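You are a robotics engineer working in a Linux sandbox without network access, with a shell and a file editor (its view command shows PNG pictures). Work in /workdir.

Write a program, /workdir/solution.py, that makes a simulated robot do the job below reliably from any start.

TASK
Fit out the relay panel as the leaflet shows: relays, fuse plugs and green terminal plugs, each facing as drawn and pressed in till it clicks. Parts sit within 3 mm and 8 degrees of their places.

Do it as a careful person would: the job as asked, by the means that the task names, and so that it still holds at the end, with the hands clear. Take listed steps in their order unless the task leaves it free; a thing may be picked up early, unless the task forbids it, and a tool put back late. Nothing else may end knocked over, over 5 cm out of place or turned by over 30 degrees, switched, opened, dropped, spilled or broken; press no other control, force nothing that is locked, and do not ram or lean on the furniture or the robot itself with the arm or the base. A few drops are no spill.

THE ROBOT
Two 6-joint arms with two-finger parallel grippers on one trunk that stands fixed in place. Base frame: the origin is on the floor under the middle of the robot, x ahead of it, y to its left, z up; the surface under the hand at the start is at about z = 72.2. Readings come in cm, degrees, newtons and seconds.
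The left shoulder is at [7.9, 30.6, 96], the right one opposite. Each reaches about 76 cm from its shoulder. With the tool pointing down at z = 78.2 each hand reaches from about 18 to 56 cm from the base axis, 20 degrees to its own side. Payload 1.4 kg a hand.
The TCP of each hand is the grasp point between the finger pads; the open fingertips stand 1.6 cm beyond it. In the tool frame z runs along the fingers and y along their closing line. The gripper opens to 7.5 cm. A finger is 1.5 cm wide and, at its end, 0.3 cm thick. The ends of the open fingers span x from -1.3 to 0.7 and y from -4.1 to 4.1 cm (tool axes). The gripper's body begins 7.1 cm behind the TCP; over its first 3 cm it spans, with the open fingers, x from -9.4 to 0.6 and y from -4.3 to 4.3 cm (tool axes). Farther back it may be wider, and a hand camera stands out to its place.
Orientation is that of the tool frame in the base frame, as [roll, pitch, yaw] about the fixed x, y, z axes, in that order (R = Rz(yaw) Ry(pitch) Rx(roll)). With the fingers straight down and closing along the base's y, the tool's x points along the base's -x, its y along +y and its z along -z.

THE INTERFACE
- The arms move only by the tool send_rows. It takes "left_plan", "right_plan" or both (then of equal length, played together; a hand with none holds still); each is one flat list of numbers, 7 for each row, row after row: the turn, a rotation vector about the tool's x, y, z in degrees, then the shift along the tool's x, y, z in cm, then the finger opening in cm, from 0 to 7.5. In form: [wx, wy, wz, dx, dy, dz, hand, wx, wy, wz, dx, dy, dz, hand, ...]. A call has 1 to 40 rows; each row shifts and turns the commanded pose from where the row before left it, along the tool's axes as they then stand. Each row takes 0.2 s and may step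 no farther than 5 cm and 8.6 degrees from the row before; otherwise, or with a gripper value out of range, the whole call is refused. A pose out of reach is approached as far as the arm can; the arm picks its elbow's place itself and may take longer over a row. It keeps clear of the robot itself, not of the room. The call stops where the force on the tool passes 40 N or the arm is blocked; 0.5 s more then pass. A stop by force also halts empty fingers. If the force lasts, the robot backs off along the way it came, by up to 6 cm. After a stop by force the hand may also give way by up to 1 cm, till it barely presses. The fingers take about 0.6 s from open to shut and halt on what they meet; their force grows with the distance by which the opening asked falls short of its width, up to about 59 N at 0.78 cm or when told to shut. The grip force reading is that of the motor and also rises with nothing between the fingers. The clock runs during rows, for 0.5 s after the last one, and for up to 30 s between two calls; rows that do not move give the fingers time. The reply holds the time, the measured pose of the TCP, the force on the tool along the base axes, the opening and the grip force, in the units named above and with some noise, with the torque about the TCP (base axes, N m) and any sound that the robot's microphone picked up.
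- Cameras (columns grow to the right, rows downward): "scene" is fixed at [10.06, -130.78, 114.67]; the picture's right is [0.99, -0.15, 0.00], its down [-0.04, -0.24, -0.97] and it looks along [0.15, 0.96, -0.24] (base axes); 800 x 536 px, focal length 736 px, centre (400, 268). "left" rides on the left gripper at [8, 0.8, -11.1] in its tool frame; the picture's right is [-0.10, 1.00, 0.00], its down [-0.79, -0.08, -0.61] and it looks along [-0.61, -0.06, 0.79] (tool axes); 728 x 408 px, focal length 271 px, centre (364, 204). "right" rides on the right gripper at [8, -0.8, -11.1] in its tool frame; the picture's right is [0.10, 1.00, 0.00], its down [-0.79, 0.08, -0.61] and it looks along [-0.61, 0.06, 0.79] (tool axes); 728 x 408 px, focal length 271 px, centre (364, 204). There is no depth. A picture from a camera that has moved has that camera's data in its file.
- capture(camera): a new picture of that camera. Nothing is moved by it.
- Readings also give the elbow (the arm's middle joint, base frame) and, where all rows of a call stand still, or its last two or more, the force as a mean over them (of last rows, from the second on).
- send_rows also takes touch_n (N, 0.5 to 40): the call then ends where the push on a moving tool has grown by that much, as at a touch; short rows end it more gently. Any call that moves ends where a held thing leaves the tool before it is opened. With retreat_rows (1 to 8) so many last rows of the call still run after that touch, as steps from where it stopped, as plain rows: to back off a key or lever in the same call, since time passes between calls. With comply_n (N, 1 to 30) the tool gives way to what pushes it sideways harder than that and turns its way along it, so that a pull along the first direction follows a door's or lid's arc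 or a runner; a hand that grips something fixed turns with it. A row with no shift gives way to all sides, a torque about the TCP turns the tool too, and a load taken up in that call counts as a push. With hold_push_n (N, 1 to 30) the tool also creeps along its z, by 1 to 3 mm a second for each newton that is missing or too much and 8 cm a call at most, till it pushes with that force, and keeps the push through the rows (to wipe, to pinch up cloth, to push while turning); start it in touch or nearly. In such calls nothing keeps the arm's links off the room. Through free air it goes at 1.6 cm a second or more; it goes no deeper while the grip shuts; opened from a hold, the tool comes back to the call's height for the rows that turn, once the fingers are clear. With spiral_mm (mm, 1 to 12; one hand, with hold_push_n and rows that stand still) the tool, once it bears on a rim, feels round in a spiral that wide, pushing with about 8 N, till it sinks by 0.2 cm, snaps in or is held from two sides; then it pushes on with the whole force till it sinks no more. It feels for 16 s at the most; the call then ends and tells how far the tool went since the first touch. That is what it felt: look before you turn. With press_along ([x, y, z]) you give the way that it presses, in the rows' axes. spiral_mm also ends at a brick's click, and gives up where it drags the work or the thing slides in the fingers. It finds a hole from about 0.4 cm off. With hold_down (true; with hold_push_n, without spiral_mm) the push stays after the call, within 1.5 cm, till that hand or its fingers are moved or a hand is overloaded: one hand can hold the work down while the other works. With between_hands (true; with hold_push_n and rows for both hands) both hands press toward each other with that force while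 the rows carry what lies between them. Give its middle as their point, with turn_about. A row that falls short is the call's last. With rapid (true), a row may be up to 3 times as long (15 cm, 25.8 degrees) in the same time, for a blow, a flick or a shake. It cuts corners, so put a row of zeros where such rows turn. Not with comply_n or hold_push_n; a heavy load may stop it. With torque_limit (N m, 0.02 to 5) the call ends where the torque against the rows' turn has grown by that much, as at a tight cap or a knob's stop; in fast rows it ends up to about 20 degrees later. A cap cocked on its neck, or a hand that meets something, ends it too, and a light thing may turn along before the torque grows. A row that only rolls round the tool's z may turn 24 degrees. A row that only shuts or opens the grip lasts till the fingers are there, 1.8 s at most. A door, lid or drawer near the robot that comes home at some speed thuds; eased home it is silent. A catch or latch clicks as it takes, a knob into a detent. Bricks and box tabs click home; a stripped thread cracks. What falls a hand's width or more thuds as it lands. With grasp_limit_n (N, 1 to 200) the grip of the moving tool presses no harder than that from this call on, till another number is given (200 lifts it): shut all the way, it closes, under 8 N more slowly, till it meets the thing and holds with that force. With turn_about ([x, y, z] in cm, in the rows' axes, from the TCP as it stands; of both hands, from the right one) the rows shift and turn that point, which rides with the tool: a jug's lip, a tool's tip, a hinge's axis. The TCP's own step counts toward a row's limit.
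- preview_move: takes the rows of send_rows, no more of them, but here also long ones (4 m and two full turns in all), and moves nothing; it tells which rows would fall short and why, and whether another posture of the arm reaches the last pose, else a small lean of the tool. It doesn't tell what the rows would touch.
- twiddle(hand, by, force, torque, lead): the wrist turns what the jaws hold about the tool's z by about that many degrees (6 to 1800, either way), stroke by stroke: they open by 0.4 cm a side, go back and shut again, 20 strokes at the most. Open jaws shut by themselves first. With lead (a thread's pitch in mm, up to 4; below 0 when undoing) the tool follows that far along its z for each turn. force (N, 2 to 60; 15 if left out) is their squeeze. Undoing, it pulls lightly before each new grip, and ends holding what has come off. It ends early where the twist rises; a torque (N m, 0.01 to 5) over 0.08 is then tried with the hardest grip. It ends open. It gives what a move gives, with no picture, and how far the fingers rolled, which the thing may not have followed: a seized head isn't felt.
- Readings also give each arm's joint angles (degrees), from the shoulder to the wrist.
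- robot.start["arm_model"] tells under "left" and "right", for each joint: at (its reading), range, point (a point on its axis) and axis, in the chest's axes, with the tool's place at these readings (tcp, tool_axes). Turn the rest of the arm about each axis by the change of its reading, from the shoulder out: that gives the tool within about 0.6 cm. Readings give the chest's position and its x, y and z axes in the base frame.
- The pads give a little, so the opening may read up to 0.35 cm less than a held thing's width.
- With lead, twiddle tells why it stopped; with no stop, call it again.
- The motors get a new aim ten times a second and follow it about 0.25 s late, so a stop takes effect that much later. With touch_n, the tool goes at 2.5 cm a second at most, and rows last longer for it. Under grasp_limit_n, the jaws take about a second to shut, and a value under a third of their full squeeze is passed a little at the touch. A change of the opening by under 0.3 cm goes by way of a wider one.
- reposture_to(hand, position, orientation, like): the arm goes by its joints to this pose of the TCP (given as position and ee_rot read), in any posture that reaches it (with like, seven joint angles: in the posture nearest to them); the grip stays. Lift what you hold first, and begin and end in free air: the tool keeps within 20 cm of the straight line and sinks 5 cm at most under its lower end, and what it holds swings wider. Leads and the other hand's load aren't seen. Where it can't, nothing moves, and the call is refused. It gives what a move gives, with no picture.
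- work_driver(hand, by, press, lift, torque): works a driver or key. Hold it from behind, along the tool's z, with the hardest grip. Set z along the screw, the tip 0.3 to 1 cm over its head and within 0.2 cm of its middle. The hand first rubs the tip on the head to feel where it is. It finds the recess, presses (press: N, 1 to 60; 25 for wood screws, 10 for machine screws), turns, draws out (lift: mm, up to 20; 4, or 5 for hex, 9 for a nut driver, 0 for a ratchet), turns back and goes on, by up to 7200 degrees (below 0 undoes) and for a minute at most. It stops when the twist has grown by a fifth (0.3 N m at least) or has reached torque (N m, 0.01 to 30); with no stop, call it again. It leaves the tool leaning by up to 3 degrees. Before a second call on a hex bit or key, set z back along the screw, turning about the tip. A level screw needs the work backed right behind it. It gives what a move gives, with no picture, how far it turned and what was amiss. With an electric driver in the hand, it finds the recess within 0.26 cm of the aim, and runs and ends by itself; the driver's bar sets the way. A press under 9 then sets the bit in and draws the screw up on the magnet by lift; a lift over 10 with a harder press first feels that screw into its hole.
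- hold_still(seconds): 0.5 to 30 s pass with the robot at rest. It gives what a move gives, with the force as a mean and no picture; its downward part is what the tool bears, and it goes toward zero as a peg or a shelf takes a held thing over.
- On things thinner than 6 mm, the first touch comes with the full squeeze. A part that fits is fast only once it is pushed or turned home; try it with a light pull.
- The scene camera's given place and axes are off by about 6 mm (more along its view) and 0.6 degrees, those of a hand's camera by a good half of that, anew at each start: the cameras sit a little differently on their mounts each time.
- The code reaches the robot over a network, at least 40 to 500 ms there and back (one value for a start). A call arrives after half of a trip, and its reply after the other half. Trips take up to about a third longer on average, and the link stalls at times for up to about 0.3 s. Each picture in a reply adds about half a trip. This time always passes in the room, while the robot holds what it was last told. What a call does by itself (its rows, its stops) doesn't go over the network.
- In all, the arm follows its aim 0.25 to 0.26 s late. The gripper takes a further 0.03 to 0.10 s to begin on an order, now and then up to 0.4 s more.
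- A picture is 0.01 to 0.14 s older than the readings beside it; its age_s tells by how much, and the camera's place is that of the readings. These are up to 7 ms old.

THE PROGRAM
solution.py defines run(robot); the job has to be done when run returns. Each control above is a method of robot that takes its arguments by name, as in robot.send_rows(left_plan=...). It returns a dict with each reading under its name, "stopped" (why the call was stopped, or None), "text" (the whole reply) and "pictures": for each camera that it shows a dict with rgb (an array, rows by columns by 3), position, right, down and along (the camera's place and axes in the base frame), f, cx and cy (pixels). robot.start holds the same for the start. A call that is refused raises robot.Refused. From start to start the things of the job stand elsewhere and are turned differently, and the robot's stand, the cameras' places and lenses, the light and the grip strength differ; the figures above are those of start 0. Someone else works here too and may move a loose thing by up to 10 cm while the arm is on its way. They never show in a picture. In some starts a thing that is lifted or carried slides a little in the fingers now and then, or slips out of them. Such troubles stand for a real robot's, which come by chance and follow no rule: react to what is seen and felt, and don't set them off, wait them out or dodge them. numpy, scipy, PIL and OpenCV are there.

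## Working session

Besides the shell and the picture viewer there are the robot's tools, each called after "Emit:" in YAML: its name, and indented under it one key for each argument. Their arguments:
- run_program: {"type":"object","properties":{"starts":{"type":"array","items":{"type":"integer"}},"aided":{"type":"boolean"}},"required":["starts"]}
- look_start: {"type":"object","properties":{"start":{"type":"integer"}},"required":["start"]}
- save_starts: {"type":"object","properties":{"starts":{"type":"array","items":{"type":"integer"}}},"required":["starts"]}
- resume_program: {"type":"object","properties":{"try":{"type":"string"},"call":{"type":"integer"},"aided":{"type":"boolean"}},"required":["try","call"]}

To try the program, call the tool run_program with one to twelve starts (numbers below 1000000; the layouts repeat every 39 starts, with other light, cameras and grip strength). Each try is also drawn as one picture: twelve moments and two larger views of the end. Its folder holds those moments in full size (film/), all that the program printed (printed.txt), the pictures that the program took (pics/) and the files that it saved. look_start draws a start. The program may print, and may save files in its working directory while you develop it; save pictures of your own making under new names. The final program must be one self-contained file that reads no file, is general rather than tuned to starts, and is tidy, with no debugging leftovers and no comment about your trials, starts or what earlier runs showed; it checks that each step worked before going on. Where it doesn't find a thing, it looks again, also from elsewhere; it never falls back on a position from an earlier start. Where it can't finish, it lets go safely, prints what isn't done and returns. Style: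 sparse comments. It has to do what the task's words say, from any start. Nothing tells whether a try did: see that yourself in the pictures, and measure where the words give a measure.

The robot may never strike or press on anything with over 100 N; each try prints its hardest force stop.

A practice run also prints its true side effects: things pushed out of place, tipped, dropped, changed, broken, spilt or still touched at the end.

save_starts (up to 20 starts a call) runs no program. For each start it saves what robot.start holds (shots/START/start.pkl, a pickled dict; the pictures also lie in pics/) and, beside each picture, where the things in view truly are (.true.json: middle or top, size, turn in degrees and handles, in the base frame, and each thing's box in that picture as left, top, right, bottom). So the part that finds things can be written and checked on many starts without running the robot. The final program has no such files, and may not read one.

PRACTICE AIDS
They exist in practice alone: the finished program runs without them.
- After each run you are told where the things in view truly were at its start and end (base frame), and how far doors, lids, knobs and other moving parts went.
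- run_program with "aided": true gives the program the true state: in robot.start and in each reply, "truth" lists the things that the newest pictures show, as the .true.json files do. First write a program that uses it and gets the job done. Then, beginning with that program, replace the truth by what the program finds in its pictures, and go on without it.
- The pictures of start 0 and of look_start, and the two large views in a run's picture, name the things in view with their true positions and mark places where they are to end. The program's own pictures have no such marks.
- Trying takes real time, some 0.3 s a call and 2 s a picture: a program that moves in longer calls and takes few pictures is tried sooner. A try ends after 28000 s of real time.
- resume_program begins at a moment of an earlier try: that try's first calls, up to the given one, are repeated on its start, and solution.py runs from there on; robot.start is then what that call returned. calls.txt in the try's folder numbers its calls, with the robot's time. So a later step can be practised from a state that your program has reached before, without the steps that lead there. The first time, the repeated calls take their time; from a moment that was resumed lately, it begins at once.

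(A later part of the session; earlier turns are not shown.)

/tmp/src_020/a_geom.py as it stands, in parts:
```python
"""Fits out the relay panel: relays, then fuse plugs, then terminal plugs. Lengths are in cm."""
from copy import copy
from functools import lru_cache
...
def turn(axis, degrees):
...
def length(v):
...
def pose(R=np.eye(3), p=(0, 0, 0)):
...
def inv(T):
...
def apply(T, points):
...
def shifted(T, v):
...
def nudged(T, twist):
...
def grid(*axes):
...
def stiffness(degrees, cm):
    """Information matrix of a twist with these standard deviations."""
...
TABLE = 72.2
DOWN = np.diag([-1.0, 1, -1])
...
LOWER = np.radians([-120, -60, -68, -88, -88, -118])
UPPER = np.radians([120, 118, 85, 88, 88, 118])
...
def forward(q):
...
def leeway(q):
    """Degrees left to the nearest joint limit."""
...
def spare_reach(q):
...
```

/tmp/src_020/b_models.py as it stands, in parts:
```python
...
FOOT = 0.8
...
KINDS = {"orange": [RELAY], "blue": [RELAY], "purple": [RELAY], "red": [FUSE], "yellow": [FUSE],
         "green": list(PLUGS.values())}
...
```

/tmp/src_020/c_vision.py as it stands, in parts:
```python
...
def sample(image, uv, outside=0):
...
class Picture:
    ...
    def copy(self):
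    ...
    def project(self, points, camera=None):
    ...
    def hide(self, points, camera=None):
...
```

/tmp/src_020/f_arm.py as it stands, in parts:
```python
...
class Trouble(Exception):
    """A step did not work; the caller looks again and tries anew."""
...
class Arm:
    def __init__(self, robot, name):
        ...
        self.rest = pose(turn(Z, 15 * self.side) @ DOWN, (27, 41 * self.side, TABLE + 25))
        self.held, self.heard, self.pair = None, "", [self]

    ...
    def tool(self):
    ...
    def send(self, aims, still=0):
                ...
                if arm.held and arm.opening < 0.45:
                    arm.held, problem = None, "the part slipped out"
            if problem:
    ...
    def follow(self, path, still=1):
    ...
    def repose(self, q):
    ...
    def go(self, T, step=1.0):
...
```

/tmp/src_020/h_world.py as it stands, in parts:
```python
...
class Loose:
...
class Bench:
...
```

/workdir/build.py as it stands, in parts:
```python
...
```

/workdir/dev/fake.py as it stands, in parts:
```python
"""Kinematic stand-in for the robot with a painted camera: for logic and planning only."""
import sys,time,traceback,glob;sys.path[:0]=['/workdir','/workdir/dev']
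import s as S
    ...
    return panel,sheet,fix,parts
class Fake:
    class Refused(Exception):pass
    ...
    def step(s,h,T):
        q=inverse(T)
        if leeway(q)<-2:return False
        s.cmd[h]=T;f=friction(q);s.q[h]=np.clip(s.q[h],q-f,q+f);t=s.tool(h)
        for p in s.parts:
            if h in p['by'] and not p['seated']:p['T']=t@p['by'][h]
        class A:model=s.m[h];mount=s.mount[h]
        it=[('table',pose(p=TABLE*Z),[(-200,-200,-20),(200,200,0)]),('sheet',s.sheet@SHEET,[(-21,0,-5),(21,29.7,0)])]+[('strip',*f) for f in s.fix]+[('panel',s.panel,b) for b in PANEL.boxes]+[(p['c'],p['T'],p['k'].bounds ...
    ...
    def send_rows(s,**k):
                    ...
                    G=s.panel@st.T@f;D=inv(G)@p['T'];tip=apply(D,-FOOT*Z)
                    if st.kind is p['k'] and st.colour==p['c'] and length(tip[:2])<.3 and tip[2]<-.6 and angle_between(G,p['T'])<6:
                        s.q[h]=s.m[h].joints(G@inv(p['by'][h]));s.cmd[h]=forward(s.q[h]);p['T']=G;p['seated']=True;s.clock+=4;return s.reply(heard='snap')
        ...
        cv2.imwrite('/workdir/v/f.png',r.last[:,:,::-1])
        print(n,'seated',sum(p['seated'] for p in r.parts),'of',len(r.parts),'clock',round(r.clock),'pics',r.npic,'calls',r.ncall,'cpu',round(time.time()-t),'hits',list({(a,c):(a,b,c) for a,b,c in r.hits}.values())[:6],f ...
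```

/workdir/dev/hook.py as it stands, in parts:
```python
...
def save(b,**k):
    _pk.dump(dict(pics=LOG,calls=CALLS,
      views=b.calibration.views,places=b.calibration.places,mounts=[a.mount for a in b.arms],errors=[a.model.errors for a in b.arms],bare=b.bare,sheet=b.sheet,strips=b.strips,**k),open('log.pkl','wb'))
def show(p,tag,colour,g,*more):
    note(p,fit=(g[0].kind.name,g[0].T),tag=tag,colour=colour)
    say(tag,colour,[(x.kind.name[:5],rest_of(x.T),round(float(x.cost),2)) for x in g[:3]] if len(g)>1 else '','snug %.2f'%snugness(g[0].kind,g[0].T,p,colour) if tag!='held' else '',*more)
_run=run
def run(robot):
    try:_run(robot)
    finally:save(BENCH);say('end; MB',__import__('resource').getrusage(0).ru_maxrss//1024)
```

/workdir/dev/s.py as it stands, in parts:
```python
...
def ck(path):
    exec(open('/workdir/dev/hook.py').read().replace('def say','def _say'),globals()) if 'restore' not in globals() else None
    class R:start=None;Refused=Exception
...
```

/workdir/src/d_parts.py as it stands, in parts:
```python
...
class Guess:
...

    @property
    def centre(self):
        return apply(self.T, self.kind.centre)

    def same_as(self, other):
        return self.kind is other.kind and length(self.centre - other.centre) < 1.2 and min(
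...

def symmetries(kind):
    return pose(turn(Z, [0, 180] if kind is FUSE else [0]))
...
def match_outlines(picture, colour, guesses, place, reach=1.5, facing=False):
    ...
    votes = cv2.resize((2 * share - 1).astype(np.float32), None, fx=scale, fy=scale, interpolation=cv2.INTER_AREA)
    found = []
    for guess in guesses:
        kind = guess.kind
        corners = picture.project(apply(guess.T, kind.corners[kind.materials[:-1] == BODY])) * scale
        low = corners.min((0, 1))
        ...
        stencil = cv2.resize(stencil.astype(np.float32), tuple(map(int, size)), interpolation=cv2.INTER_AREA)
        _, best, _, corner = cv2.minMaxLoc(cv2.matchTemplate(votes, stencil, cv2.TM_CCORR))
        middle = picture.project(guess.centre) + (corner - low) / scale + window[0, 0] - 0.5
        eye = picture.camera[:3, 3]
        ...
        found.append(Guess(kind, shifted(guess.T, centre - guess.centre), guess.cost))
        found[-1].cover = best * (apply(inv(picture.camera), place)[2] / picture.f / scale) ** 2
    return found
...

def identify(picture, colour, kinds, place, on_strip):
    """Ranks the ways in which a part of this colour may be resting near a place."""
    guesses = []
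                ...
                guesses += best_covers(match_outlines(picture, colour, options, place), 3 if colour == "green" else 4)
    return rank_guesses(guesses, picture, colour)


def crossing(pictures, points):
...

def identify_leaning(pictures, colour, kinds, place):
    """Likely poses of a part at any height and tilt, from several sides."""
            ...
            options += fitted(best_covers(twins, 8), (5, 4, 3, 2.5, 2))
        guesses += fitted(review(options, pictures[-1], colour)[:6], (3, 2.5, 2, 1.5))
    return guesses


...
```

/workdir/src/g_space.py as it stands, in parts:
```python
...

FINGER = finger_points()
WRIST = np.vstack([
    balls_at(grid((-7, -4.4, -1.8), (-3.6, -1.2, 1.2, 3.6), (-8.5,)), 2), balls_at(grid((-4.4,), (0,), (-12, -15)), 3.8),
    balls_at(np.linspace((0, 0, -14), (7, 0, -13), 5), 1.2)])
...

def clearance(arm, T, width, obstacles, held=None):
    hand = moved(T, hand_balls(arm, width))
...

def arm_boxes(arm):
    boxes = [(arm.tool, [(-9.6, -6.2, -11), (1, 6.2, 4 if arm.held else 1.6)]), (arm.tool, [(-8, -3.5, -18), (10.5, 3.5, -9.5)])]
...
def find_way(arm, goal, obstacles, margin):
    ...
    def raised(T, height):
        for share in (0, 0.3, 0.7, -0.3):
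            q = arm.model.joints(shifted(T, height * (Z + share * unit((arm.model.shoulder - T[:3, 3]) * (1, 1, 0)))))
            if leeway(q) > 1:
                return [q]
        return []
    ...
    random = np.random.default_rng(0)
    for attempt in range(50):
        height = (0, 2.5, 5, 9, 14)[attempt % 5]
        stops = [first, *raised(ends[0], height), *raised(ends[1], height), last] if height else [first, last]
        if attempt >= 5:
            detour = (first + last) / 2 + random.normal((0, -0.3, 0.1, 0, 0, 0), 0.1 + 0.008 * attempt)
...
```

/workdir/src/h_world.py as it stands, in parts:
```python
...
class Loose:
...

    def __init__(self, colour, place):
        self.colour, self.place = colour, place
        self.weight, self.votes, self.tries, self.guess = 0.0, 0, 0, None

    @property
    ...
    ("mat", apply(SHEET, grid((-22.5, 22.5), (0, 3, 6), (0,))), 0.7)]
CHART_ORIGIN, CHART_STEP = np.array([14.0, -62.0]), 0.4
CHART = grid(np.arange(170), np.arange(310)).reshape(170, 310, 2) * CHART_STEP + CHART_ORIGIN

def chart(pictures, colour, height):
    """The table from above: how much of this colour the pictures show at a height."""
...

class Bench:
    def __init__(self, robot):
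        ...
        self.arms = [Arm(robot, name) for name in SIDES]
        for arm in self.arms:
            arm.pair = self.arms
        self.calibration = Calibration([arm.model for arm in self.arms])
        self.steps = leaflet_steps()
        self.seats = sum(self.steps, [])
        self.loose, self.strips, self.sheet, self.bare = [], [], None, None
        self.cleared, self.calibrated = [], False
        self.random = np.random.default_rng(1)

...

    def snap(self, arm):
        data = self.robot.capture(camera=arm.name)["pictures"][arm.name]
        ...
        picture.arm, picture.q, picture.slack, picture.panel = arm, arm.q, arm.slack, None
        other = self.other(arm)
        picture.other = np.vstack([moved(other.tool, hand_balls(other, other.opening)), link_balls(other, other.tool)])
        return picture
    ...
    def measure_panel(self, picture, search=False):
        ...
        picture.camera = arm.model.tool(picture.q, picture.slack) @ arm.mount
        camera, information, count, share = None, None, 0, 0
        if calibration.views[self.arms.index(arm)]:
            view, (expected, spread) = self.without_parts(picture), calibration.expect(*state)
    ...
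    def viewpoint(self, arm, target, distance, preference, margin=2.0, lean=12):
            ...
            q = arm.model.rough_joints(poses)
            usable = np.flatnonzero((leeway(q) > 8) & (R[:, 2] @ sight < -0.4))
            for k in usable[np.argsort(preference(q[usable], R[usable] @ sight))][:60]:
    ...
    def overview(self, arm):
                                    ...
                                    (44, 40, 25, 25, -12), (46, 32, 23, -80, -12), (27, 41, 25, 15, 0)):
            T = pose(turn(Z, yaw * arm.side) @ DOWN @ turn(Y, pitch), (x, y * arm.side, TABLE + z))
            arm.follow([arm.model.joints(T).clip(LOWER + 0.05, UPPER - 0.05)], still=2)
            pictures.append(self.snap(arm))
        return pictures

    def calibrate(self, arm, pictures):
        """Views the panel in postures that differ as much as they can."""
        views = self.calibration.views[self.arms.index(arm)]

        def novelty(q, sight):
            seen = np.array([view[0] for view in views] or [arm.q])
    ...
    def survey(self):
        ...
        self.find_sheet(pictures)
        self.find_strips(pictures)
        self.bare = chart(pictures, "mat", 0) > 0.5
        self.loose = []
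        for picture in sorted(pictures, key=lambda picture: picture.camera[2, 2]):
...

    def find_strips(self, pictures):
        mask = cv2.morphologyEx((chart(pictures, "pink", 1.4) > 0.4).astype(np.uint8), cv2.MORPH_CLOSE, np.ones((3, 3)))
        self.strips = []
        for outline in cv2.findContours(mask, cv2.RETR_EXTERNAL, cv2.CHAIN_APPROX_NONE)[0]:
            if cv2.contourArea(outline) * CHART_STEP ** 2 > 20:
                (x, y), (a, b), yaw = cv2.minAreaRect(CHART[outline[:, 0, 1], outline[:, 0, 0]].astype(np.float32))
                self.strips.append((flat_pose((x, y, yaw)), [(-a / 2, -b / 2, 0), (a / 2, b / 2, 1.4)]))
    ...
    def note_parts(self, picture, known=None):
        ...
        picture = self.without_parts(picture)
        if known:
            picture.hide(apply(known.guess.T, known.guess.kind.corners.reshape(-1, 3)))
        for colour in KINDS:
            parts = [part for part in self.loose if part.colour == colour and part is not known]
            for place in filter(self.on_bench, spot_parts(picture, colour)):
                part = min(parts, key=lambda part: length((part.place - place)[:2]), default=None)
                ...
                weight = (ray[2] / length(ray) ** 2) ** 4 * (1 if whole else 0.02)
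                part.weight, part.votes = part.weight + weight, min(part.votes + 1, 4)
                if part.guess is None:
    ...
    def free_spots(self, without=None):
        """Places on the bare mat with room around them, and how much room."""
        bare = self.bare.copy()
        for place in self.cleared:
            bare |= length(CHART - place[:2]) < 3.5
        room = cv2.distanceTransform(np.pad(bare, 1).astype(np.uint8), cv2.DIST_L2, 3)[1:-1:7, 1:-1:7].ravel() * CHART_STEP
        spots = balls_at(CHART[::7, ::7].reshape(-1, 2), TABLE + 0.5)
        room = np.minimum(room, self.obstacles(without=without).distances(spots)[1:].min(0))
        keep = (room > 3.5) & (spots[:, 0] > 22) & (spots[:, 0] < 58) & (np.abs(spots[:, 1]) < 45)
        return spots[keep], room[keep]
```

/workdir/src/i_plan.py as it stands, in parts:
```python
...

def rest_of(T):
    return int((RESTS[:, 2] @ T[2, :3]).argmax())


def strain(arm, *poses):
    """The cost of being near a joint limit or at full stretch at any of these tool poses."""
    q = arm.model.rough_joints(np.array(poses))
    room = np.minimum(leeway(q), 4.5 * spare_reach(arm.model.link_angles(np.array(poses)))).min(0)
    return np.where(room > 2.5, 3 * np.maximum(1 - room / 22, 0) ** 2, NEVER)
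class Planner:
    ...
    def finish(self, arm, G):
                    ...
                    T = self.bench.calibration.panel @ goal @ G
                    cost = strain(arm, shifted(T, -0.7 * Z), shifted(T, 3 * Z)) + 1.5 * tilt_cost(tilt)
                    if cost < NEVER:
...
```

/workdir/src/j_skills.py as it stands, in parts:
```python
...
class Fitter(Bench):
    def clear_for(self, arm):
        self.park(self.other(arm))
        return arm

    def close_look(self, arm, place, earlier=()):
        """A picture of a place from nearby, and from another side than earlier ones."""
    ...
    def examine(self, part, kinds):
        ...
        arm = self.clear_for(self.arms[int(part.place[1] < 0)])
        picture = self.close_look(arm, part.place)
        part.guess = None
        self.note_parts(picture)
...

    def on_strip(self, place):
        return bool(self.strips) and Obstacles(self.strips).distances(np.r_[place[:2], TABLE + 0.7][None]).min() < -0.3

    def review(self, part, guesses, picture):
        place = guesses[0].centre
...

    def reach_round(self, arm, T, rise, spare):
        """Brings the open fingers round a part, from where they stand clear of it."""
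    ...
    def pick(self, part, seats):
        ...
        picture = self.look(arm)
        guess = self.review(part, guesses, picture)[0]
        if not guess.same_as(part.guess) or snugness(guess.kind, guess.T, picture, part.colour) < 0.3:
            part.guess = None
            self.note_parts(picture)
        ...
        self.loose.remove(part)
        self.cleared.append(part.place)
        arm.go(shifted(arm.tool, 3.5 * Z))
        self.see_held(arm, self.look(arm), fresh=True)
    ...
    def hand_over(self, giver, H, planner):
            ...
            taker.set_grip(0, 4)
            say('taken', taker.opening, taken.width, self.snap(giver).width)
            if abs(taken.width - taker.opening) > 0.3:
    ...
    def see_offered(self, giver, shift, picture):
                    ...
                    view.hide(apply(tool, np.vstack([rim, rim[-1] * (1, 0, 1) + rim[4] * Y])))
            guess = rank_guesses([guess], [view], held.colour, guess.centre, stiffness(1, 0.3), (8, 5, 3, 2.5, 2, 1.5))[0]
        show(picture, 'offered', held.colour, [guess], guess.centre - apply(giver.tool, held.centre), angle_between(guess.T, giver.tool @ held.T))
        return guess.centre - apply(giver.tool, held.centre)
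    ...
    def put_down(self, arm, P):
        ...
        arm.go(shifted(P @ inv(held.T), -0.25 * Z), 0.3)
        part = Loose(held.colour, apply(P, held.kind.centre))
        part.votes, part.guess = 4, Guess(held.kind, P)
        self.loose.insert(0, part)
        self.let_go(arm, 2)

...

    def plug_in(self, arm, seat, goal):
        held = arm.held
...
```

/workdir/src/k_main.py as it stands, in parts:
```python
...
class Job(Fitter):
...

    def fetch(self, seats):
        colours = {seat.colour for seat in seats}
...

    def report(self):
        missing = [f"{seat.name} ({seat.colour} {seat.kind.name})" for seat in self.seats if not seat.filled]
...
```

View /workdir/v/a.png

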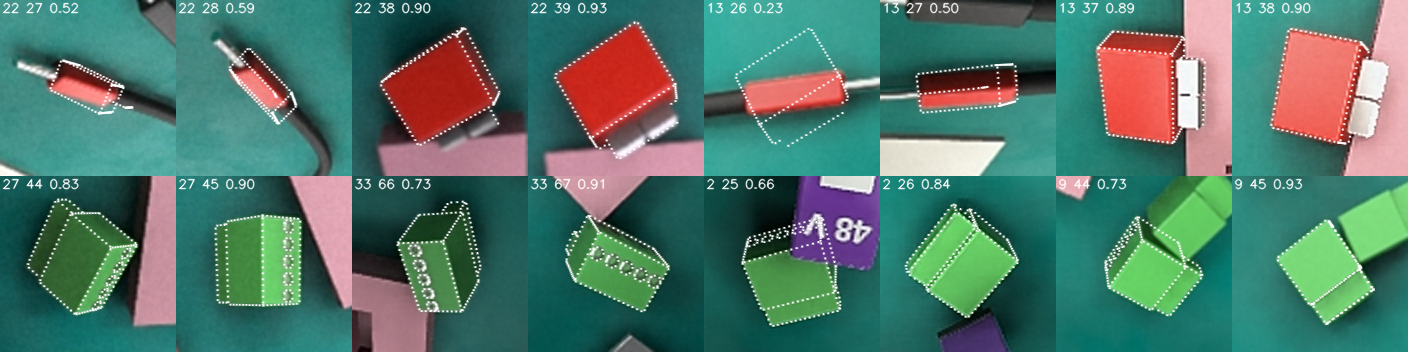

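```bash
cd /workdir && export OPENBLAS_NUM_THREADS=1 && cat > /tmp/e.py <<'E'
import sys;sys.path[:0]=['/workdir/dev']
from ed import *
sub('a_geom.py','from copy import copy','from contextlib import suppress\nfrom copy import copy')
f='d_parts.py'
sub(f,'''    found = []
    for guess in guesses:
        kind = guess.kind
''','''    found, cm = [], apply(inv(picture.camera), place)[2] / picture.f / scale
    for guess in guesses:
        kind = guess.kind
''','''        _, best, _, corner = cv2.minMaxLoc(cv2.matchTemplate(votes, stencil, cv2.TM_CCORR))
''','''        covers = cv2.matchTemplate(votes, stencil, cv2.TM_CCORR)
        u, v = [np.arange(n) - start for n, start in zip(covers.shape[::-1], low - window[0, 0] * scale)]
        _, best, _, corner = cv2.minMaxLoc(covers - 0.3 * np.add.outer(v * v, u * u) / reach ** 2)
''','best * (apply(inv(picture.camera), place)[2] / picture.f / scale) ** 2','best * cm ** 2',
'def identify(picture, colour, kinds, place, on_strip):\n    """Ranks the ways in which','def resting_guesses(picture, colour, kinds, place, on_strip):\n    """Likely ways in which',
'''4)
    return rank_guesses(guesses, picture, colour)
''','''4)
    return [Guess(g.kind, g.T, RARITY[g.kind][rest_of(g.T)]) for g in rank_guesses(guesses, picture, colour)[:8]]
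''','def identify_leaning','def leaning_guesses','''(3, 2.5, 2, 1.5))
    return guesses
''','''(3, 2.5, 2, 1.5))
    return [Guess(guess.kind, guess.T, 1.2) for guess in guesses if guess.corners[:, 2].min() > TABLE - 0.5]
''','''    def same_as(''','''    @property
    def corners(self):
        return apply(self.T, self.kind.corners.reshape(-1, 3))

    def same_as(''','def symmetries(kind):','''def rest_of(T):
    return int((RESTS[:, 2] @ T[2, :3]).argmax())


def symmetries(kind):''')
sub('i_plan.py','''def rest_of(T):
    return int((RESTS[:, 2] @ T[2, :3]).argmax())


''','','4.5 * spare_reach(arm.model.link_angles(np.array(poses))))','4.5 * spare_reach(arm.model.link_angles(np.array(poses))) - 2)')
f='f_arm.py'
sub(f,'self.held, self.heard, self.pair = None, "", [self]','self.held, self.lost, self.heard, self.pair = None, None, "", [self]',
'arm.held, problem = None, "the part slipped out"','arm.held, arm.lost, problem = None, arm.held, "the part slipped out"')
f='g_space.py'
between(f,'def clearance(','def arm_boxes','''def stand_gap(arm, T, hand):
    """The robot keeps clear of its own stand, and goes by its readings in that."""
    read = shifted(forward(np.nan_to_num(arm.model.rough_joints(T))), arm.model.shoulder * Y)
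    return STAND.gap(moved(read, np.vstack([hand[:-1], hand[-1] * (1, 1, 1, 0.4)])))


def clearance(arm, T, width, obstacles, held=None):
    hand = hand_balls(arm, width)
    groups = [*np.split(moved(T, hand), [2 * len(FINGER)]), link_balls(arm, T)]
    if held is not None:
        groups.append(moved(T @ held.T, balls_at(grid(*np.linspace(*held.kind.bounds, 3).T), 0)))
    gap = min(map(obstacles.gap, groups))
    return min(gap, 3 * stand_gap(arm, T, hand)) if T[0, 3] < 36 else gap


''')
sub(f,'FINGER = finger_points()\n','FINGER = finger_points()\nSTAND = Obstacles([(np.eye(4), [(-30, -46.5, -14), (12.3, 46.5, -6.5)])])\n',
'''        for share in (0, 0.3, 0.7, -0.3):
''','''        for share in (0, 0.3, 0.7, -0.3) if height > 0.5 else ():
''','''            if leeway(q) > 1:
''','''            if leeway(q) > 1 and stand_gap(arm, arm.model.tool(q), hand_balls(arm, arm.grip)) > 0:
''',
'''        height = (0, 2.5, 5, 9, 14)[attempt % 5]
        stops = [first, *raised(ends[0], height), *raised(ends[1], height), last] if height else [first, last]
''','''        level = TABLE + 10 * (attempt < 10 and length((ends[0] - goal)[:2, 3]) > 6)
        lifts = [raised(T, max((0, 2.5, 5, 9, 14)[attempt % 5], level - T[2, 3])) for T in ends]
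        stops = [first, *lifts[0], *lifts[1], last]
''','if attempt >= 5:','if attempt // 5 not in (0, 2):','for attempt in range(50):','for attempt in range(60):','(0, 0.3, 0.7, -0.3)','(0, 0.3, 0.7, -0.3, -0.8)')
f='h_world.py'
between(f,'def chart(','class Bench','''class Chart:
    """The table from above: where a colour is seen up to a height. Near and new pictures count most."""

    def __init__(self, colour, height):
        self.colour, self.height = colour, height
        self.share, self.weight = np.zeros((2,) + CHART.shape[:2])

    def add(self, picture, telling):
        foot, top = [picture.project(CHART + Z * height) for height in (0, self.height)]
        rays, share = CHART - picture.camera[:3, 3], picture.share(self.colour)
        weight = sample(picture.clear * telling, top) * sample(picture.clear * telling, foot)
        weight = weight * (30 * rays[..., 2] / length(rays) ** 2) ** 4
        self.weight = np.clip(self.weight, 1e-3, 1.5) + weight
        self.share += (np.minimum(sample(share, foot), sample(share, top)) - self.share) * weight / self.weight


''')
between(f,'CHART_ORIGIN, CHART_STEP =','\n\n\nclass Chart','''CHART_STEP = 0.4
CHART = grid(np.arange(170), np.arange(310), (0,)).reshape(170, 310, 3) * CHART_STEP + (14, -62, TABLE)''')
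sub(f,'''        self.loose, self.strips, self.sheet, self.bare = [], [], None, None
        self.cleared, self.calibrated = [], False
''','''        self.loose, self.strips, self.sheet, self.calibrated = [], [], None, False
        self.bare, self.pink = Chart("mat", 0), Chart("pink", 1.3)
''','''        camera, information, count, share = None, None, 0, 0
''','''        if not picture.steady:
            return False
        camera, information, count, share = None, None, 0, 0
''','''        other = self.other(arm)
        picture.other''','''        picture.steady, other = np.abs(arm.aim - arm.q).max() < 0.08, self.other(arm)
        picture.other''','(leeway(q) > 8) & (R','(leeway(q) > 8) & (spare_reach(q) > 2) & (R',
'''        self.find_strips(pictures)
        self.bare = chart(pictures, "mat", 0) > 0.5
''','','''    def find_strips(self, pictures):
        mask = cv2.morphologyEx((chart(pictures, "pink", 1.4) > 0.4).astype(np.uint8), cv2.MORPH_CLOSE, np.ones((3, 3)))
''','''    def note_ground(self, picture):
        self.bare.add(picture, 1.05 - picture.share("dark"))
        self.pink.add(picture, 0.15 + picture.share("mat") + picture.share("pink"))
        mask = cv2.morphologyEx((self.pink.share > 0.4).astype(np.uint8), cv2.MORPH_CLOSE, np.ones((3, 3)))
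''','CHART[outline[:, 0, 1], outline[:, 0, 0]]','CHART[outline[:, 0, 1], outline[:, 0, 0], :2]',
'''        if known:
            picture.hide(apply(known.guess.T, known.guess.kind.corners.reshape(-1, 3)))
''','''        if known:
            picture.hide(known.guess.corners)
        else:
            self.note_ground(picture)
''','''        bare = self.bare.copy()
        for place in self.cleared:
            bare |= length(CHART - place[:2]) < 3.5
        room = cv2.distanceTransform(np.pad(bare, 1).astype(np.uint8), cv2.DIST_L2, 3)[1:-1:7, 1:-1:7].ravel() * CHART_STEP
        spots = balls_at(CHART[::7, ::7].reshape(-1, 2), TABLE + 0.5)
''','''        bare = np.pad(self.bare.share > 0.5, 1).astype(np.uint8)
        room = cv2.distanceTransform(bare, cv2.DIST_L2, 3)[1:-1:7, 1:-1:7].ravel() * CHART_STEP
        spots = CHART[::7, ::7].reshape(-1, 3) + 0.5 * Z
''','(spots[:, 0] > 22)','(spots[:, 0] > 26)','''    def __init__(self, colour, place):
        self.colour, self.place = colour, place
        self.weight, self.votes, self.tries, self.guess = 0.0, 0, 0, None
''','''    def __init__(self, colour, place, votes=0, guess=None):
        self.colour, self.place, self.votes, self.guess = colour, place, votes, guess
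        self.weight, self.tries = 0.0, 0
''','''part.weight, part.votes = part.weight + weight, min''','''part.weight, part.votes = min(part.weight, 30.0 ** -4) + weight, min''')
between(f,'            T = pose(turn(Z, yaw * arm.side)','    def calibrate(','''            T = pose(turn(Z, yaw * arm.side) @ DOWN @ turn(Y, pitch), (x, y * arm.side, TABLE + z))
            with suppress(Trouble):
                if self.calibrated:
                    self.travel(arm, nudged(T, self.random.uniform(-1, 1, 6) * (0.1, 0.05, 0.6, 2, 4, 1)))
                else:
                    arm.follow([arm.model.joints(T).clip(LOWER + 0.05, UPPER - 0.05)], still=2)
            pictures.append(self.snap(arm))
        return pictures

''')
sub(f,'''            for arm in self.arms:
                self.park(arm)
            pictures = sum(map(self.overview, self.arms), [])
''','''            pictures = sum((self.overview(self.clear_for(arm)) for arm in self.arms), [])
''','''    def snap(self, arm):''','''    def clear_for(self, arm):
        self.park(self.other(arm))
        return arm

    def snap(self, arm):''')
f='j_skills.py'
sub(f,'''    def clear_for(self, arm):
        self.park(self.other(arm))
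        return arm

''','')
between(f,'        picture = self.close_look(arm, part.place)\n','    def on_strip','''        pictures, options, part.guess = [], [], None
        for wanted in (0.85, 0.65, 0.5):
            pictures.append(self.close_look(arm, part.place, pictures))
            self.note_parts(pictures[-1])
            if part not in self.loose:
                raise Trouble("the part is no longer there")
            options += resting_guesses(pictures[-1], part.colour, kinds, part.place, self.on_strip(part.place))
            guesses = options + (leaning_guesses(pictures, part.colour, kinds, part.place) if pictures[1:] else [])
            for picture in pictures:
                guesses = review(guesses, picture, part.colour)
            guesses = [guess for guess in guesses if length(guess.centre - guesses[0].centre) < 1.5]
            show(pictures[-1], 'examine', part.colour, guesses, guesses[0].centre)
            if guesses[0].snug > wanted and all(guess.cost > guesses[0].cost + 0.8 for guess in guesses[1:]):
                break
        if guesses[0].snug < 0.5:
            part.tries += 2
            raise Trouble("it does not look like the part")
        part.guess, part.place = guesses[0], guesses[0].centre
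        self.note_neighbours(part, pictures[-1])
        return guesses

    def note_neighbours(self, part, picture):
        self.note_parts(picture, part)
        picture.hide(part.guess.corners)
        for other in self.loose:
            if other.guess is None and length(other.place - part.place) < 7:
                guesses = resting_guesses(picture, other.colour, KINDS[other.colour], other.place, self.on_strip(other.place))
                if snugness(guesses[0].kind, guesses[0].T, picture, other.colour) > 0.5:
                    other.guess = guesses[0]

''')
between(f,'    def review(self','    def reach_round','')
sub(f,'''        guess = self.review(part, guesses, picture)[0]
        if not guess.same_as(part.guess) or snugness(guess.kind, guess.T, picture, part.colour) < 0.3:
''','''        guess = review(guesses, picture, part.colour)[0]
        show(picture, 'review', part.colour, [guess], guess.centre - part.place)
        if not guess.same_as(part.guess) or guess.snug < 0.3:
''','''        self.cleared.append(part.place)
''','''        self.bare.share[length((CHART - part.place)[..., :2]) < 3.5] = 1
''','''            guess = rank_guesses([guess], [view], held.colour, guess.centre, stiffness(1, 0.3), (8, 5, 3, 2.5, 2, 1.5))[0]
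''','''            guess.T = refine_part(guess, [view], held.colour, stiffness(1, 0.3), (8, 5, 3, 2.5, 2, 1.5))
''','''        part = Loose(held.colour, apply(P, held.kind.centre))
        part.votes, part.guess = 4, Guess(held.kind, P)
        self.loose.insert(0, part)
''','''        self.loose.insert(0, Loose(held.colour, apply(P, held.kind.centre), 4, Guess(held.kind, P)))
''',", taken.width, self.snap(giver).width)",", taken.width)")
between(f,'    def plug_in(',None,'''    def press_home(self, arm, goal):
        trim, arm.heard = np.zeros(3), ""
        for x, y, force in TOUCHES:
            P = self.sight_seat(arm, goal)
            foot = apply(arm.held.T, -FOOT * Z)
            fast = (inv(P) @ arm.tool @ arm.held.T)[2, 3] < 0.2
            try:
                if not fast:
                    trim = self.touch_down(arm, P @ pose(p=(x, y, FOOT)) @ inv(arm.held.T), foot, trim)
                self.press(arm, foot, force)
            except Trouble:
                if not arm.clicked:
                    raise
            if fast or arm.clicked:
                return
            arm.go(shifted(arm.tool, 1.7 * Z))
        raise Trouble("it does not click in")

    def plug_in(self, arm, seat, goal):
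        self.travel(arm, self.calibration.panel @ shifted(goal, 5.6 * Z) @ inv(arm.held.T))
        self.sight_seat(arm, goal)
        self.travel(arm, self.calibration.panel @ shifted(goal, (FOOT + 1.6) * Z) @ inv(arm.held.T))
        checkpoint(self, 'plug in ' + seat.name, arm, seat, goal)
        self.press_home(arm, goal)
        seat.filled = True
        self.let_go(arm, 1.1)
        picture = self.look(arm)
        part = Guess(seat.kind, self.calibration.panel @ goal)
        part.T = refine_part(part, [picture], seat.colour, stiffness(1, 0.15))
        show(picture, 'SEATED ' + seat.name, seat.colour, [part], misfit(seat.kind, part.T, picture, seat.colour).round(1))
''')
sub('i_plan.py','shifted(T, -0.7 * Z), shifted(T, 3 * Z))','shifted(T, -0.7 * Z), shifted(T, 4 * Z))')
f='k_main.py'
between(f,'    def fetch(','    def report(','''    def candidates(self, seats):
        parts = [part for part in self.loose if part.tries < 4 and any(seat.colour == part.colour for seat in seats)]
        return sorted(parts, key=lambda part: part.tries + 1.5 * (part.votes < 3) + 0.5 * (part.place[0] > 62))

    def recover(self):
        """Notes where a part has fallen, and draws the hands back from what they are near."""
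        for arm in self.arms:
            if arm.lost:
                place = np.r_[apply(arm.tool, arm.lost.centre)[:2], TABLE + 1.2]
                self.loose.insert(0, Loose(arm.lost.colour, place, 3))
                arm.lost = None
            if clearance(arm, arm.tool, arm.grip, self.obstacles(), arm.held) < 0.5:
                with suppress(Trouble):
                    arm.go(shifted(arm.tool, 3 * Z + 1.5 * X * (arm.tool[0, 3] < 27 and arm.tool[2, 3] > TABLE + 6)))

    def attempt(self, action, *arguments):
        try:
            action(*arguments)
            return True
        except Exception as trouble:
            print("Setback:", trouble)
            say('TROUBLE', trouble, '' if isinstance(trouble, Trouble) else __import__('traceback').format_exc())
            self.recover()
            return False

    def do_step(self, step):
        setbacks, surveys = 0, 0
        for _ in range(15 + 8 * len(step)):
            seats = [seat for seat in step if not seat.filled]
            parts = self.candidates(seats)
            if self.holder:
                setbacks = 0 if self.attempt(self.carry_on, self.holder, seats, setbacks > 1) else setbacks + 1
            elif parts:
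                setbacks = 0
                self.attempt(self.pick, parts[0], [seat for seat in seats if seat.colour == parts[0].colour])
            elif seats and surveys < 4:
                surveys += 1
                self.attempt(self.survey)
        for _ in range(3):
            if self.holder:
                self.attempt(self.carry_on, self.holder, [], True)

''')
between(f,'def run(robot)',None,'''def run(robot):
    job = Job(robot)
    for arm in job.arms:
        arm.repose(arm.model.joints(arm.rest))
    for step in job.steps:
        job.do_step(step)
    for arm in job.arms * 2:
        job.attempt(job.park, arm)
    job.report()
''')
import re
s=open('/workdir/dev/hook.py').read().replace('bare=b.bare,','').replace("round(float(x.cost),2)) for x in g[:3]]","round(float(x.cost),1)) for x in g[:2]]");open('/workdir/dev/hook.py','w').write(s)
s=open('/workdir/dev/fake.py').read()
s=s.replace("        if leeway(q)<-2:return False\n","""        if leeway(q)<-2:return False
        class A:mount=s.mount[h]
        B=moved(shifted(T,s.m[h].shoulder),hand_balls(A,s.w[h]));B[-1,3]=.8
        if SLAB.gap(B)<0:print('SLAB',T[:3,3]);return False
""").replace("class Fake:","SLAB=Obstacles([(np.eye(4),[(-30,-46,82.6),(17.4,46,89.5)])])\nclass Fake:").replace("*.6\n","\n")
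s=s.replace("'hits',","'trouble',dict(__import__('collections').Counter(l[9:40].strip() for l in open(f'/tmp/fake{n}.txt') if l.startswith('Setback'))),'hits',").replace("[:6],flush","[:3],flush").replace(",'pics',r.npic,'calls',r.ncall","").replace("'of',len(r.parts),","")
open('/workdir/dev/fake.py','w').write(s)
E
python3 /tmp/e.py && python3 build.py dev/hook.py && (timeout 560 python3 dev/fake.py 27 & timeout 560 python3 dev/fake.py 21; wait)
```

```text
2161 lines
27 seated 5 clock 1055 cpu 109 trouble {'the part is not over its seat': 21, 'out of reach': 1} hits [('panel', -0.7, 29), ('panel', -0.7, 30), ('table', -1.5, 30)]
21 seated 2 clock 1445 cpu 131 trouble {'the part is not over its seat': 45} hits [('panel', -0.7, 29), ('table', -1.1, 29), ('panel', -0.5, 30)]
```

```bash
cd /workdir && head -24 /tmp/fake21.txt | cut -c1-170
```

```text
[12 c28 3] discord 1
[13 c30 3] discord 2
[14 c32 3] discord 3
[15 c34 3] discord 3
[16 c36 3] discord 3
[17 c38 4] discord 3
[18 c42 5] discord 3
[19 c44 5] discord 5
[20 c46 5] discord 6
[21 c48 5] discord 6
[22 c50 5] discord 6
[23 c52 6] discord 6
[23 c54 8] checkpoint pick 54
[24 c56 9] examine purple [('relay', 0, 0.5), ('relay', 0, 3.9)] snug 0.95 [58.6  26.74 75.15]
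[24 c56 9] pick left 1.8347885509146662 [0. 1. 0.] [ 0.52  0.   -0.86] 5.0
[25 c58 9] review purple  snug 0.93 [-0.11 -0.04 -0.16]
[25 c60 9] reached [ 0.01 -0.    0.  ] [0. 0. 0.]
[25 c61 9] shut 2.6999999999999997 2.700000000021148 relay
[26 c63 10] held purple   0.89 [-0.31 -0.64 -0.36] [-0.01  0.01  0.12] 2.6999999999999997
[26 c63 10] next 1.826644734679301 1000.0 5.200496208567939
[27 c65 10] held purple   0.89 [-0.06 -0.05 -0.07] [0. 0. 0.] 2.6999999999999997
[27 c65 10] sight [ 0.12 -0.1   0.09 -0.    0.03  5.61] [-0.01 -0.04 -0.01]
[27 c66 10] checkpoint plug in K5 66
[28 c67 10] held purple   0.89 [-0.06 -0.05 -0.06] [-0.  0.  0.] 2.6999999999999997
```

```bash
cd /workdir && sed -n 25,42p /tmp/fake21.txt | cut -c1-150
```

```text
[28 c67 10] sight [-0.04 -0.01  0.07  0.    0.04  2.39] [ 0.   -0.04  0.01]
[28 c68 10] touch [-0.    0.   -0.45] 
[28 c69 10] press 14 [0 0 0]  [51.74 10.11 68.72]
[28 c70 10] press 18.0 [0 0 0]  [53.1   9.17 68.28]
[29 c73 11] held purple   0.03 [-0.02 -0.   -0.01] [-0.   -0.01  0.  ] 2.6999999999999997
[29 c73 11] sight [ 3.9   9.77  0.22 -4.66  1.99 -5.43] [ 0.01 -0.03 -0.01]
Setback: the part is not over its seat
[29 c73 11] TROUBLE the part is not over its seat 
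[29 c74 11] next 1.824198701596408 1000.0 5.34207470152471
[30 c76 11] held purple   0.89 [-0.06 -0.05 -0.05] [-0.    0.01  0.  ] 2.6999999999999997
[30 c76 11] sight [0.   0.01 0.05 0.02 0.04 5.59] [-0.02 -0.03  0.  ]
[30 c77 11] checkpoint plug in K5 77
[31 c78 11] held purple   0.9 [-0.06 -0.04 -0.05] [-0.  0.  0.] 2.6999999999999997
[31 c78 11] sight [-0.06  0.01  0.05  0.01  0.03  2.4 ] [ 0.   -0.03  0.01]
[31 c79 11] touch [-0.   -0.   -0.45] 
[31 c80 11] press 14 [0 0 0]  [51.74 10.12 68.72]
[31 c81 11] press 18.0 [0 0 0]  [53.1   9.18 68.28]
[32 c84 12] held purple   0.04 [-0.02 -0.   -0.01] [-0.   -0.01 -0.  ] 2.6999999999999997
```

```bash
cd /workdir && export OPENBLAS_NUM_THREADS=1 && cat > /tmp/a.py <<'E'
import sys;sys.path[:0]=['/workdir/dev']
from fake import *
import os,io,contextlib;os.chdir('/tmp')
r=Fake(21);g={'__name__':'sol'};exec(open('/workdir/solution.py').read(),g)
def press(self,arm,*a):
    p=[p for p in r.parts if p['by']][0]
    print((inv(r.panel)@p['T']).round(2),twist_between(arm.mount,r.mount[arm.name]),twist_between(arm.held.T,p['by'][arm.name]),file=sys.stderr);os._exit(0)
g['Fitter'].press=press
with contextlib.redirect_stdout(io.StringIO()):g['run'](r)
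E
python3 /tmp/a.py
```

```text
[[ 1.    0.01  0.    9.18]
 [-0.01  1.    0.    4.  ]
 [-0.   -0.    1.    4.29]
 [ 0.    0.    0.    1.  ]] [-0.   -0.   -0.    0.   -0.03  0.03] [-0.    0.   -0.01  0.22 -0.01 -0.11]
```

```bash
cd /workdir && export OPENBLAS_NUM_THREADS=1 && sed -i 's/length(tip\[:2\])<.3 and tip\[2\]<-.6/length(tip[:2])<.45 and tip[2]<-.15/' dev/fake.py && (timeout 570 python3 dev/fake.py 27 17 28 24 2 13 5 & timeout 570 python3 dev/fake.py 21 1 30 19 14 15 35; wait)
```

```text
21 seated 10 clock 651 cpu 58 trouble {'out of reach': 1, 'no room to change hands': 2} hits [('orange', -0.1, 35)]
27 seated 10 clock 627 cpu 66 trouble {'out of reach': 1} hits []
1 seated 10 clock 659 cpu 56 trouble {'no room to change hands': 2} hits []
17 seated 9 clock 621 cpu 57 trouble {} hits [('panel', -0.5, 76), ('table', -0.6, 76), ('panel', -0.3, 77)]
30 seated 10 clock 635 cpu 56 trouble {} hits []
28 seated 10 clock 641 cpu 52 trouble {'out of reach': 2, 'the other hand missed the part': 1} hits []
19 seated 10 clock 646 cpu 62 trouble {'out of reach': 1, 'the other hand missed the part': 1, 'no room to change hands': 2} hits []
24 seated 10 clock 649 cpu 62 trouble {'out of reach': 3} hits [('blue', -0.1, 67)]
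2 seated 10 clock 594 cpu 50 trouble {} hits []
14 seated 10 clock 691 cpu 61 trouble {'out of reach': 1} hits [('orange', -0.3, 35)]
15 seated 10 clock 747 cpu 61 trouble {'out of reach': 3} hits [('green', -0.3, 117), ('green', -0.2, 132)]
13 seated 9 clock 746 cpu 68 trouble {} hits [('blue', -0.2, 40), ('purple', -0.4, 53), ('strip', -0.3, 92)]
5 seated 10 clock 682 cpu 62 trouble {'out of reach': 1} hits []
35 seated 5 clock 400 cpu 66 trouble {'no free way': 75} hits []
```

```bash
cd /workdir && export OPENBLAS_NUM_THREADS=1 && cat > /tmp/e.py <<'E'
import sys;sys.path[:0]=['/workdir/dev']
from ed import *
sub('k_main.py',"""'' if isinstance(trouble, Trouble) else __import__('traceback').format_exc())""","where(trouble))")
open('/workdir/dev/hook.py','a').write('''def where(e):return ' '.join(f.name+(':%d'%f.lineno if not isinstance(e,Trouble) or f.name in('hand_over','pick','plug_in','reach_round') else '') for f in __import__('traceback').extract_tb(e.__traceback__)[1:])
''')
E
python3 /tmp/e.py; python3 build.py dev/hook.py; (timeout 570 python3 dev/fake.py 24 28 15 >/dev/null & timeout 570 python3 dev/fake.py 21 35 19 >/dev/null; wait); for n in 24 28 15 21 19; do grep TROUBLE /tmp/fake$n.txt | cut -c1-130; done; grep -B3 TROUBLE /tmp/fake35.txt | head -8 | cut -c1-150; grep -B4 -A1 "^.76 " /tmp/fake17.txt | cut -c1-120 | tail -9
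```

```text
2162 lines
[37 c103 14] TROUBLE out of reach pick:1860 reach_round:1835 go follow send
[55 c170 22] TROUBLE out of reach pick:1860 reach_round:1835 go follow send
[57 c177 24] TROUBLE out of reach pick:1860 reach_round:1835 go follow send
[31 c81 12] TROUBLE out of reach pick:1860 reach_round:1835 go follow send
[51 c150 20] TROUBLE out of reach pick:1860 reach_round:1835 go follow send
[116 c375 45] TROUBLE the other hand missed the part carry_on hand_over:1910
[92 c301 37] TROUBLE out of reach carry_on hand_over:1897 travel follow send
[93 c307 37] TROUBLE out of reach carry_on hand_over:1897 travel follow send
[94 c313 38] TROUBLE out of reach carry_on hand_over:1897 travel follow send
[46 c138 17] TROUBLE out of reach carry_on plug_in:2018 let_go go follow send
[97 c318 38] TROUBLE no room to change hands carry_on hand_over:1889 meeting
[97 c318 39] TROUBLE no room to change hands carry_on hand_over:1889 meeting
[53 c159 25] TROUBLE out of reach pick:1842 examine close_look travel follow send
[81 c254 35] TROUBLE the other hand missed the part carry_on hand_over:1910
[103 c331 44] TROUBLE no room to change hands carry_on hand_over:1889 meeting
[103 c331 44] TROUBLE no room to change hands carry_on hand_over:1889 meeting
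[72 c236 28] reached [ 0. -0. -0.] [0. 0. 0.]
[72 c237 28] taken 1.2 1.2000000000232043
Setback: no free way
[72 c239 28] TROUBLE no free way carry_on hand_over:1918 park travel
Setback: no free way
[72 c239 29] TROUBLE no free way carry_on clear_for park travel
Setback: no free way
[72 c239 29] TROUBLE no free way carry_on clear_for park travel
[75 c241 38] sight [ 0.04  0.03  0.24 -0.04 -0.01  2.41] [ 0.02 -0.   -0.  ]
[75 c242 38] touch [ 0.02 -0.02 -0.45] 
[75 c243 38] press 14 [0 0 0]  [36.16  1.25 71.24]
[75 c244 38] press 18.0 [0 0 0]  [36.84  1.94 70.35]
[76 c247 38] held yellow   0.81 [ 0.03 -0.01 -0.06] [ 0.  0. -0.] 1.2
[76 c247 38] sight [ 1.61  3.64 -0.47 -1.53  0.9  -3.04] [ 0.02 -0.01 -0.01]
[76 c248 38] press 14 [0 0 0]  [36.75  1.59 71.01]
[76 c249 38] press 22.0 [0 0 0]  [36.13  0.78 68.83]
[77 c254 38] SEATED F2 yellow  snug 0.00 0.0
```

```bash
cd /workdir && for n in 24 28 15 21 19; do grep -B4 "TROUBLE out" /tmp/fake$n.txt | grep -E "SLAB|\] pick|meet" | cut -c1-110; echo; done; grep -B9 "TROUBLE no room" /tmp/fake21.txt | grep -E "\] pick|next|examine" | cut -c1-120;  grep -B7 "TROUBLE the other" /tmp/fake28.txt | cut -c1-120; grep meet /tmp/fake35.txt; ls /tmp/ck*.pkl | wc -l
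```

```text
SLAB [ 15.64 -13.39 -20.28]
SLAB [ 15.68 -13.46 -20.42]
SLAB [ 14.95 -13.14 -20.31]

SLAB [ 14.68  -0.83 -19.86]
SLAB [ 14.74  -0.74 -20.  ]

SLAB [ 21.97 -37.44 -10.67]
SLAB [ 22.2  -30.55  -8.81]
SLAB [ 25.05 -36.02  -9.72]



[95 c309 37] examine green [('5 way', 1, 0.3), ('5 way', 1, 1.4)] snug 0.94 [ 58.07 -32.47  73.09]
[95 c309 38] pick right 5.109413688432738 [-1.  0.  0.] [ 0.   -0.93 -0.37] 4.74
[97 c318 38] next 1000.0 3.9631200009146355 7.182176929408835
[97 c318 39] next 1000.0 3.9631200009146355 7.266693488588456
[113 c364 45] held green   0.78 [-0.01 -0.   -0.04] [ 0.  0. -0.] 1.424
[114 c367 45] offered green  snug 0.34 [ 0.94 -0.95 -0.73] 0.27542070770739185
[115 c369 45] offered green  snug 0.24 [ 1.93 -1.32 -1.27] 0.18058175194318105
[116 c370 45] taker seen [-0.5  -0.35] 0.37401995
[116 c372 45] reached [ 0.   -0.01 -0.01] [0. 0. 0.]
[116 c373 45] taken 0.0 1.5000000000030695
Setback: the other hand missed the part
[116 c375 45] TROUBLE the other hand missed the part carry_on hand_over:1910
[68 c226 27] meet [45.52 10.56 84.34] [1. 0. 0.] [ 0.   -0.37 -0.93] 1.2657813600623466
340
```

```bash
cd /workdir && export OPENBLAS_NUM_THREADS=1 && grep -h offered runs/017*/say.txt | cut -c1-75 | awk 'NR%2==0'; rm /tmp/ck*.pkl; python3 dev/fake.py 21 >/dev/null; cat > /tmp/a.py <<'E'
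exec(open('/workdir/dev/s.py').read())
job,giver=ck('../../tmp/ck318.pkl')
held=giver.held;pl=Planner(job,held.kind,job.seats);G=inv(held.T);taker=job.other(giver)
print(giver.name,G[:3,:3].round(2).T)
c,H0=pl.takeover(giver,G);print(H0[:3,:3].round(2).T)
random=job.random
places = random.uniform((24, -18, TABLE + 8), (48, 18, TABLE + 22), (60000, 3))
P0 = pose(Rotation.from_quat(random.normal(size=(len(places), 4))).as_matrix(), places)
P0=P0[strain(giver,P0@G)<1.2];back=pose(p=-4*Z)
for H in [H0]+[grasp_pose(c,Z,t,held.kind.centre,.9) for c in (X,-X,Y,-Y) for t in (0,-31)]:
    cost=strain(giver,P0@G,P0@G@back)+strain(taker,P0@H,P0@H@back);P=P0[cost<3][:100]
    a=[];b=[]
    for T in P:
        hands = (giver, T @ G), (taker, T @ H)
        a.append(all(clearance(arm, S @ step, 4.5, pl.obstacles) > 2.2 for arm, S in hands for step in (np.eye(4), back)))
        bodies = [np.vstack([link_balls(arm, S), moved(S, hand_balls(arm, 4.5))]) for arm, S in hands]
        b.append(min(gap_between(a[:len(LINK_BALLS)], b) for a, b in (bodies, bodies[::-1])) > 4)
    print(H[:3,1],H[:3,2],(cost<3).sum(),sum(a),sum(b),sum(np.array(a,bool)&np.array(b,bool)),round(pl.finish(taker,H)[0],1))
E
python3 /tmp/a.py
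```

```text
[100 c376 45] offered yellow  snug 0.64 [-0.89  0.12  0.87] 0.9461490332089
[111 c423 50] offered red  snug 0.63 [ 0.63 -0.94 -0.05] 2.5274770229421724
[124 c472 55] offered green  snug 0.38 [-0.77 -0.01  0.8 ] 1.08048324044852
[128 c488 56] offered green  snug 0.64 [-0.25  0.18  0.55] 1.53626494477629
[139 c530 60] offered green  snug 0.66 [0.25 0.25 0.32] 1.3703240084690502
[155 c593 66] offered green  snug 0.68 [0.29 0.44 0.51] 1.2327116143875108
right [[-0.   -0.4   0.91]
 [-1.    0.   -0.  ]
 [-0.   -0.91 -0.4 ]]
[[-0.86  0.   -0.52]
 [ 0.    1.    0.  ]
 [ 0.52  0.   -0.86]]
[0. 1. 0.] [ 0.52  0.   -0.86] 1099 36 18 2 2.0
[1. 0. 0.] [ 0.  0. -1.] 225 15 72 15 1000.0
[1. 0. 0.] [ 0.   -0.52 -0.86] 788 16 0 0 3.8
[-1. -0. -0.] [ 0.  0. -1.] 1309 60 0 0 1000.0
[-1. -0. -0.] [ 0.    0.52 -0.86] 843 60 100 60 1000.0
[0. 1. 0.] [ 0.  0. -1.] 963 39 14 0 1000.0
[0. 1. 0.] [ 0.52  0.   -0.86] 1104 35 23 1 2.0
[-0. -1. -0.] [ 0.  0. -1.] 1131 63 57 35 1000.0
[-0. -1. -0.] [-0.52  0.   -0.86] 768 49 29 5 1000.0
```

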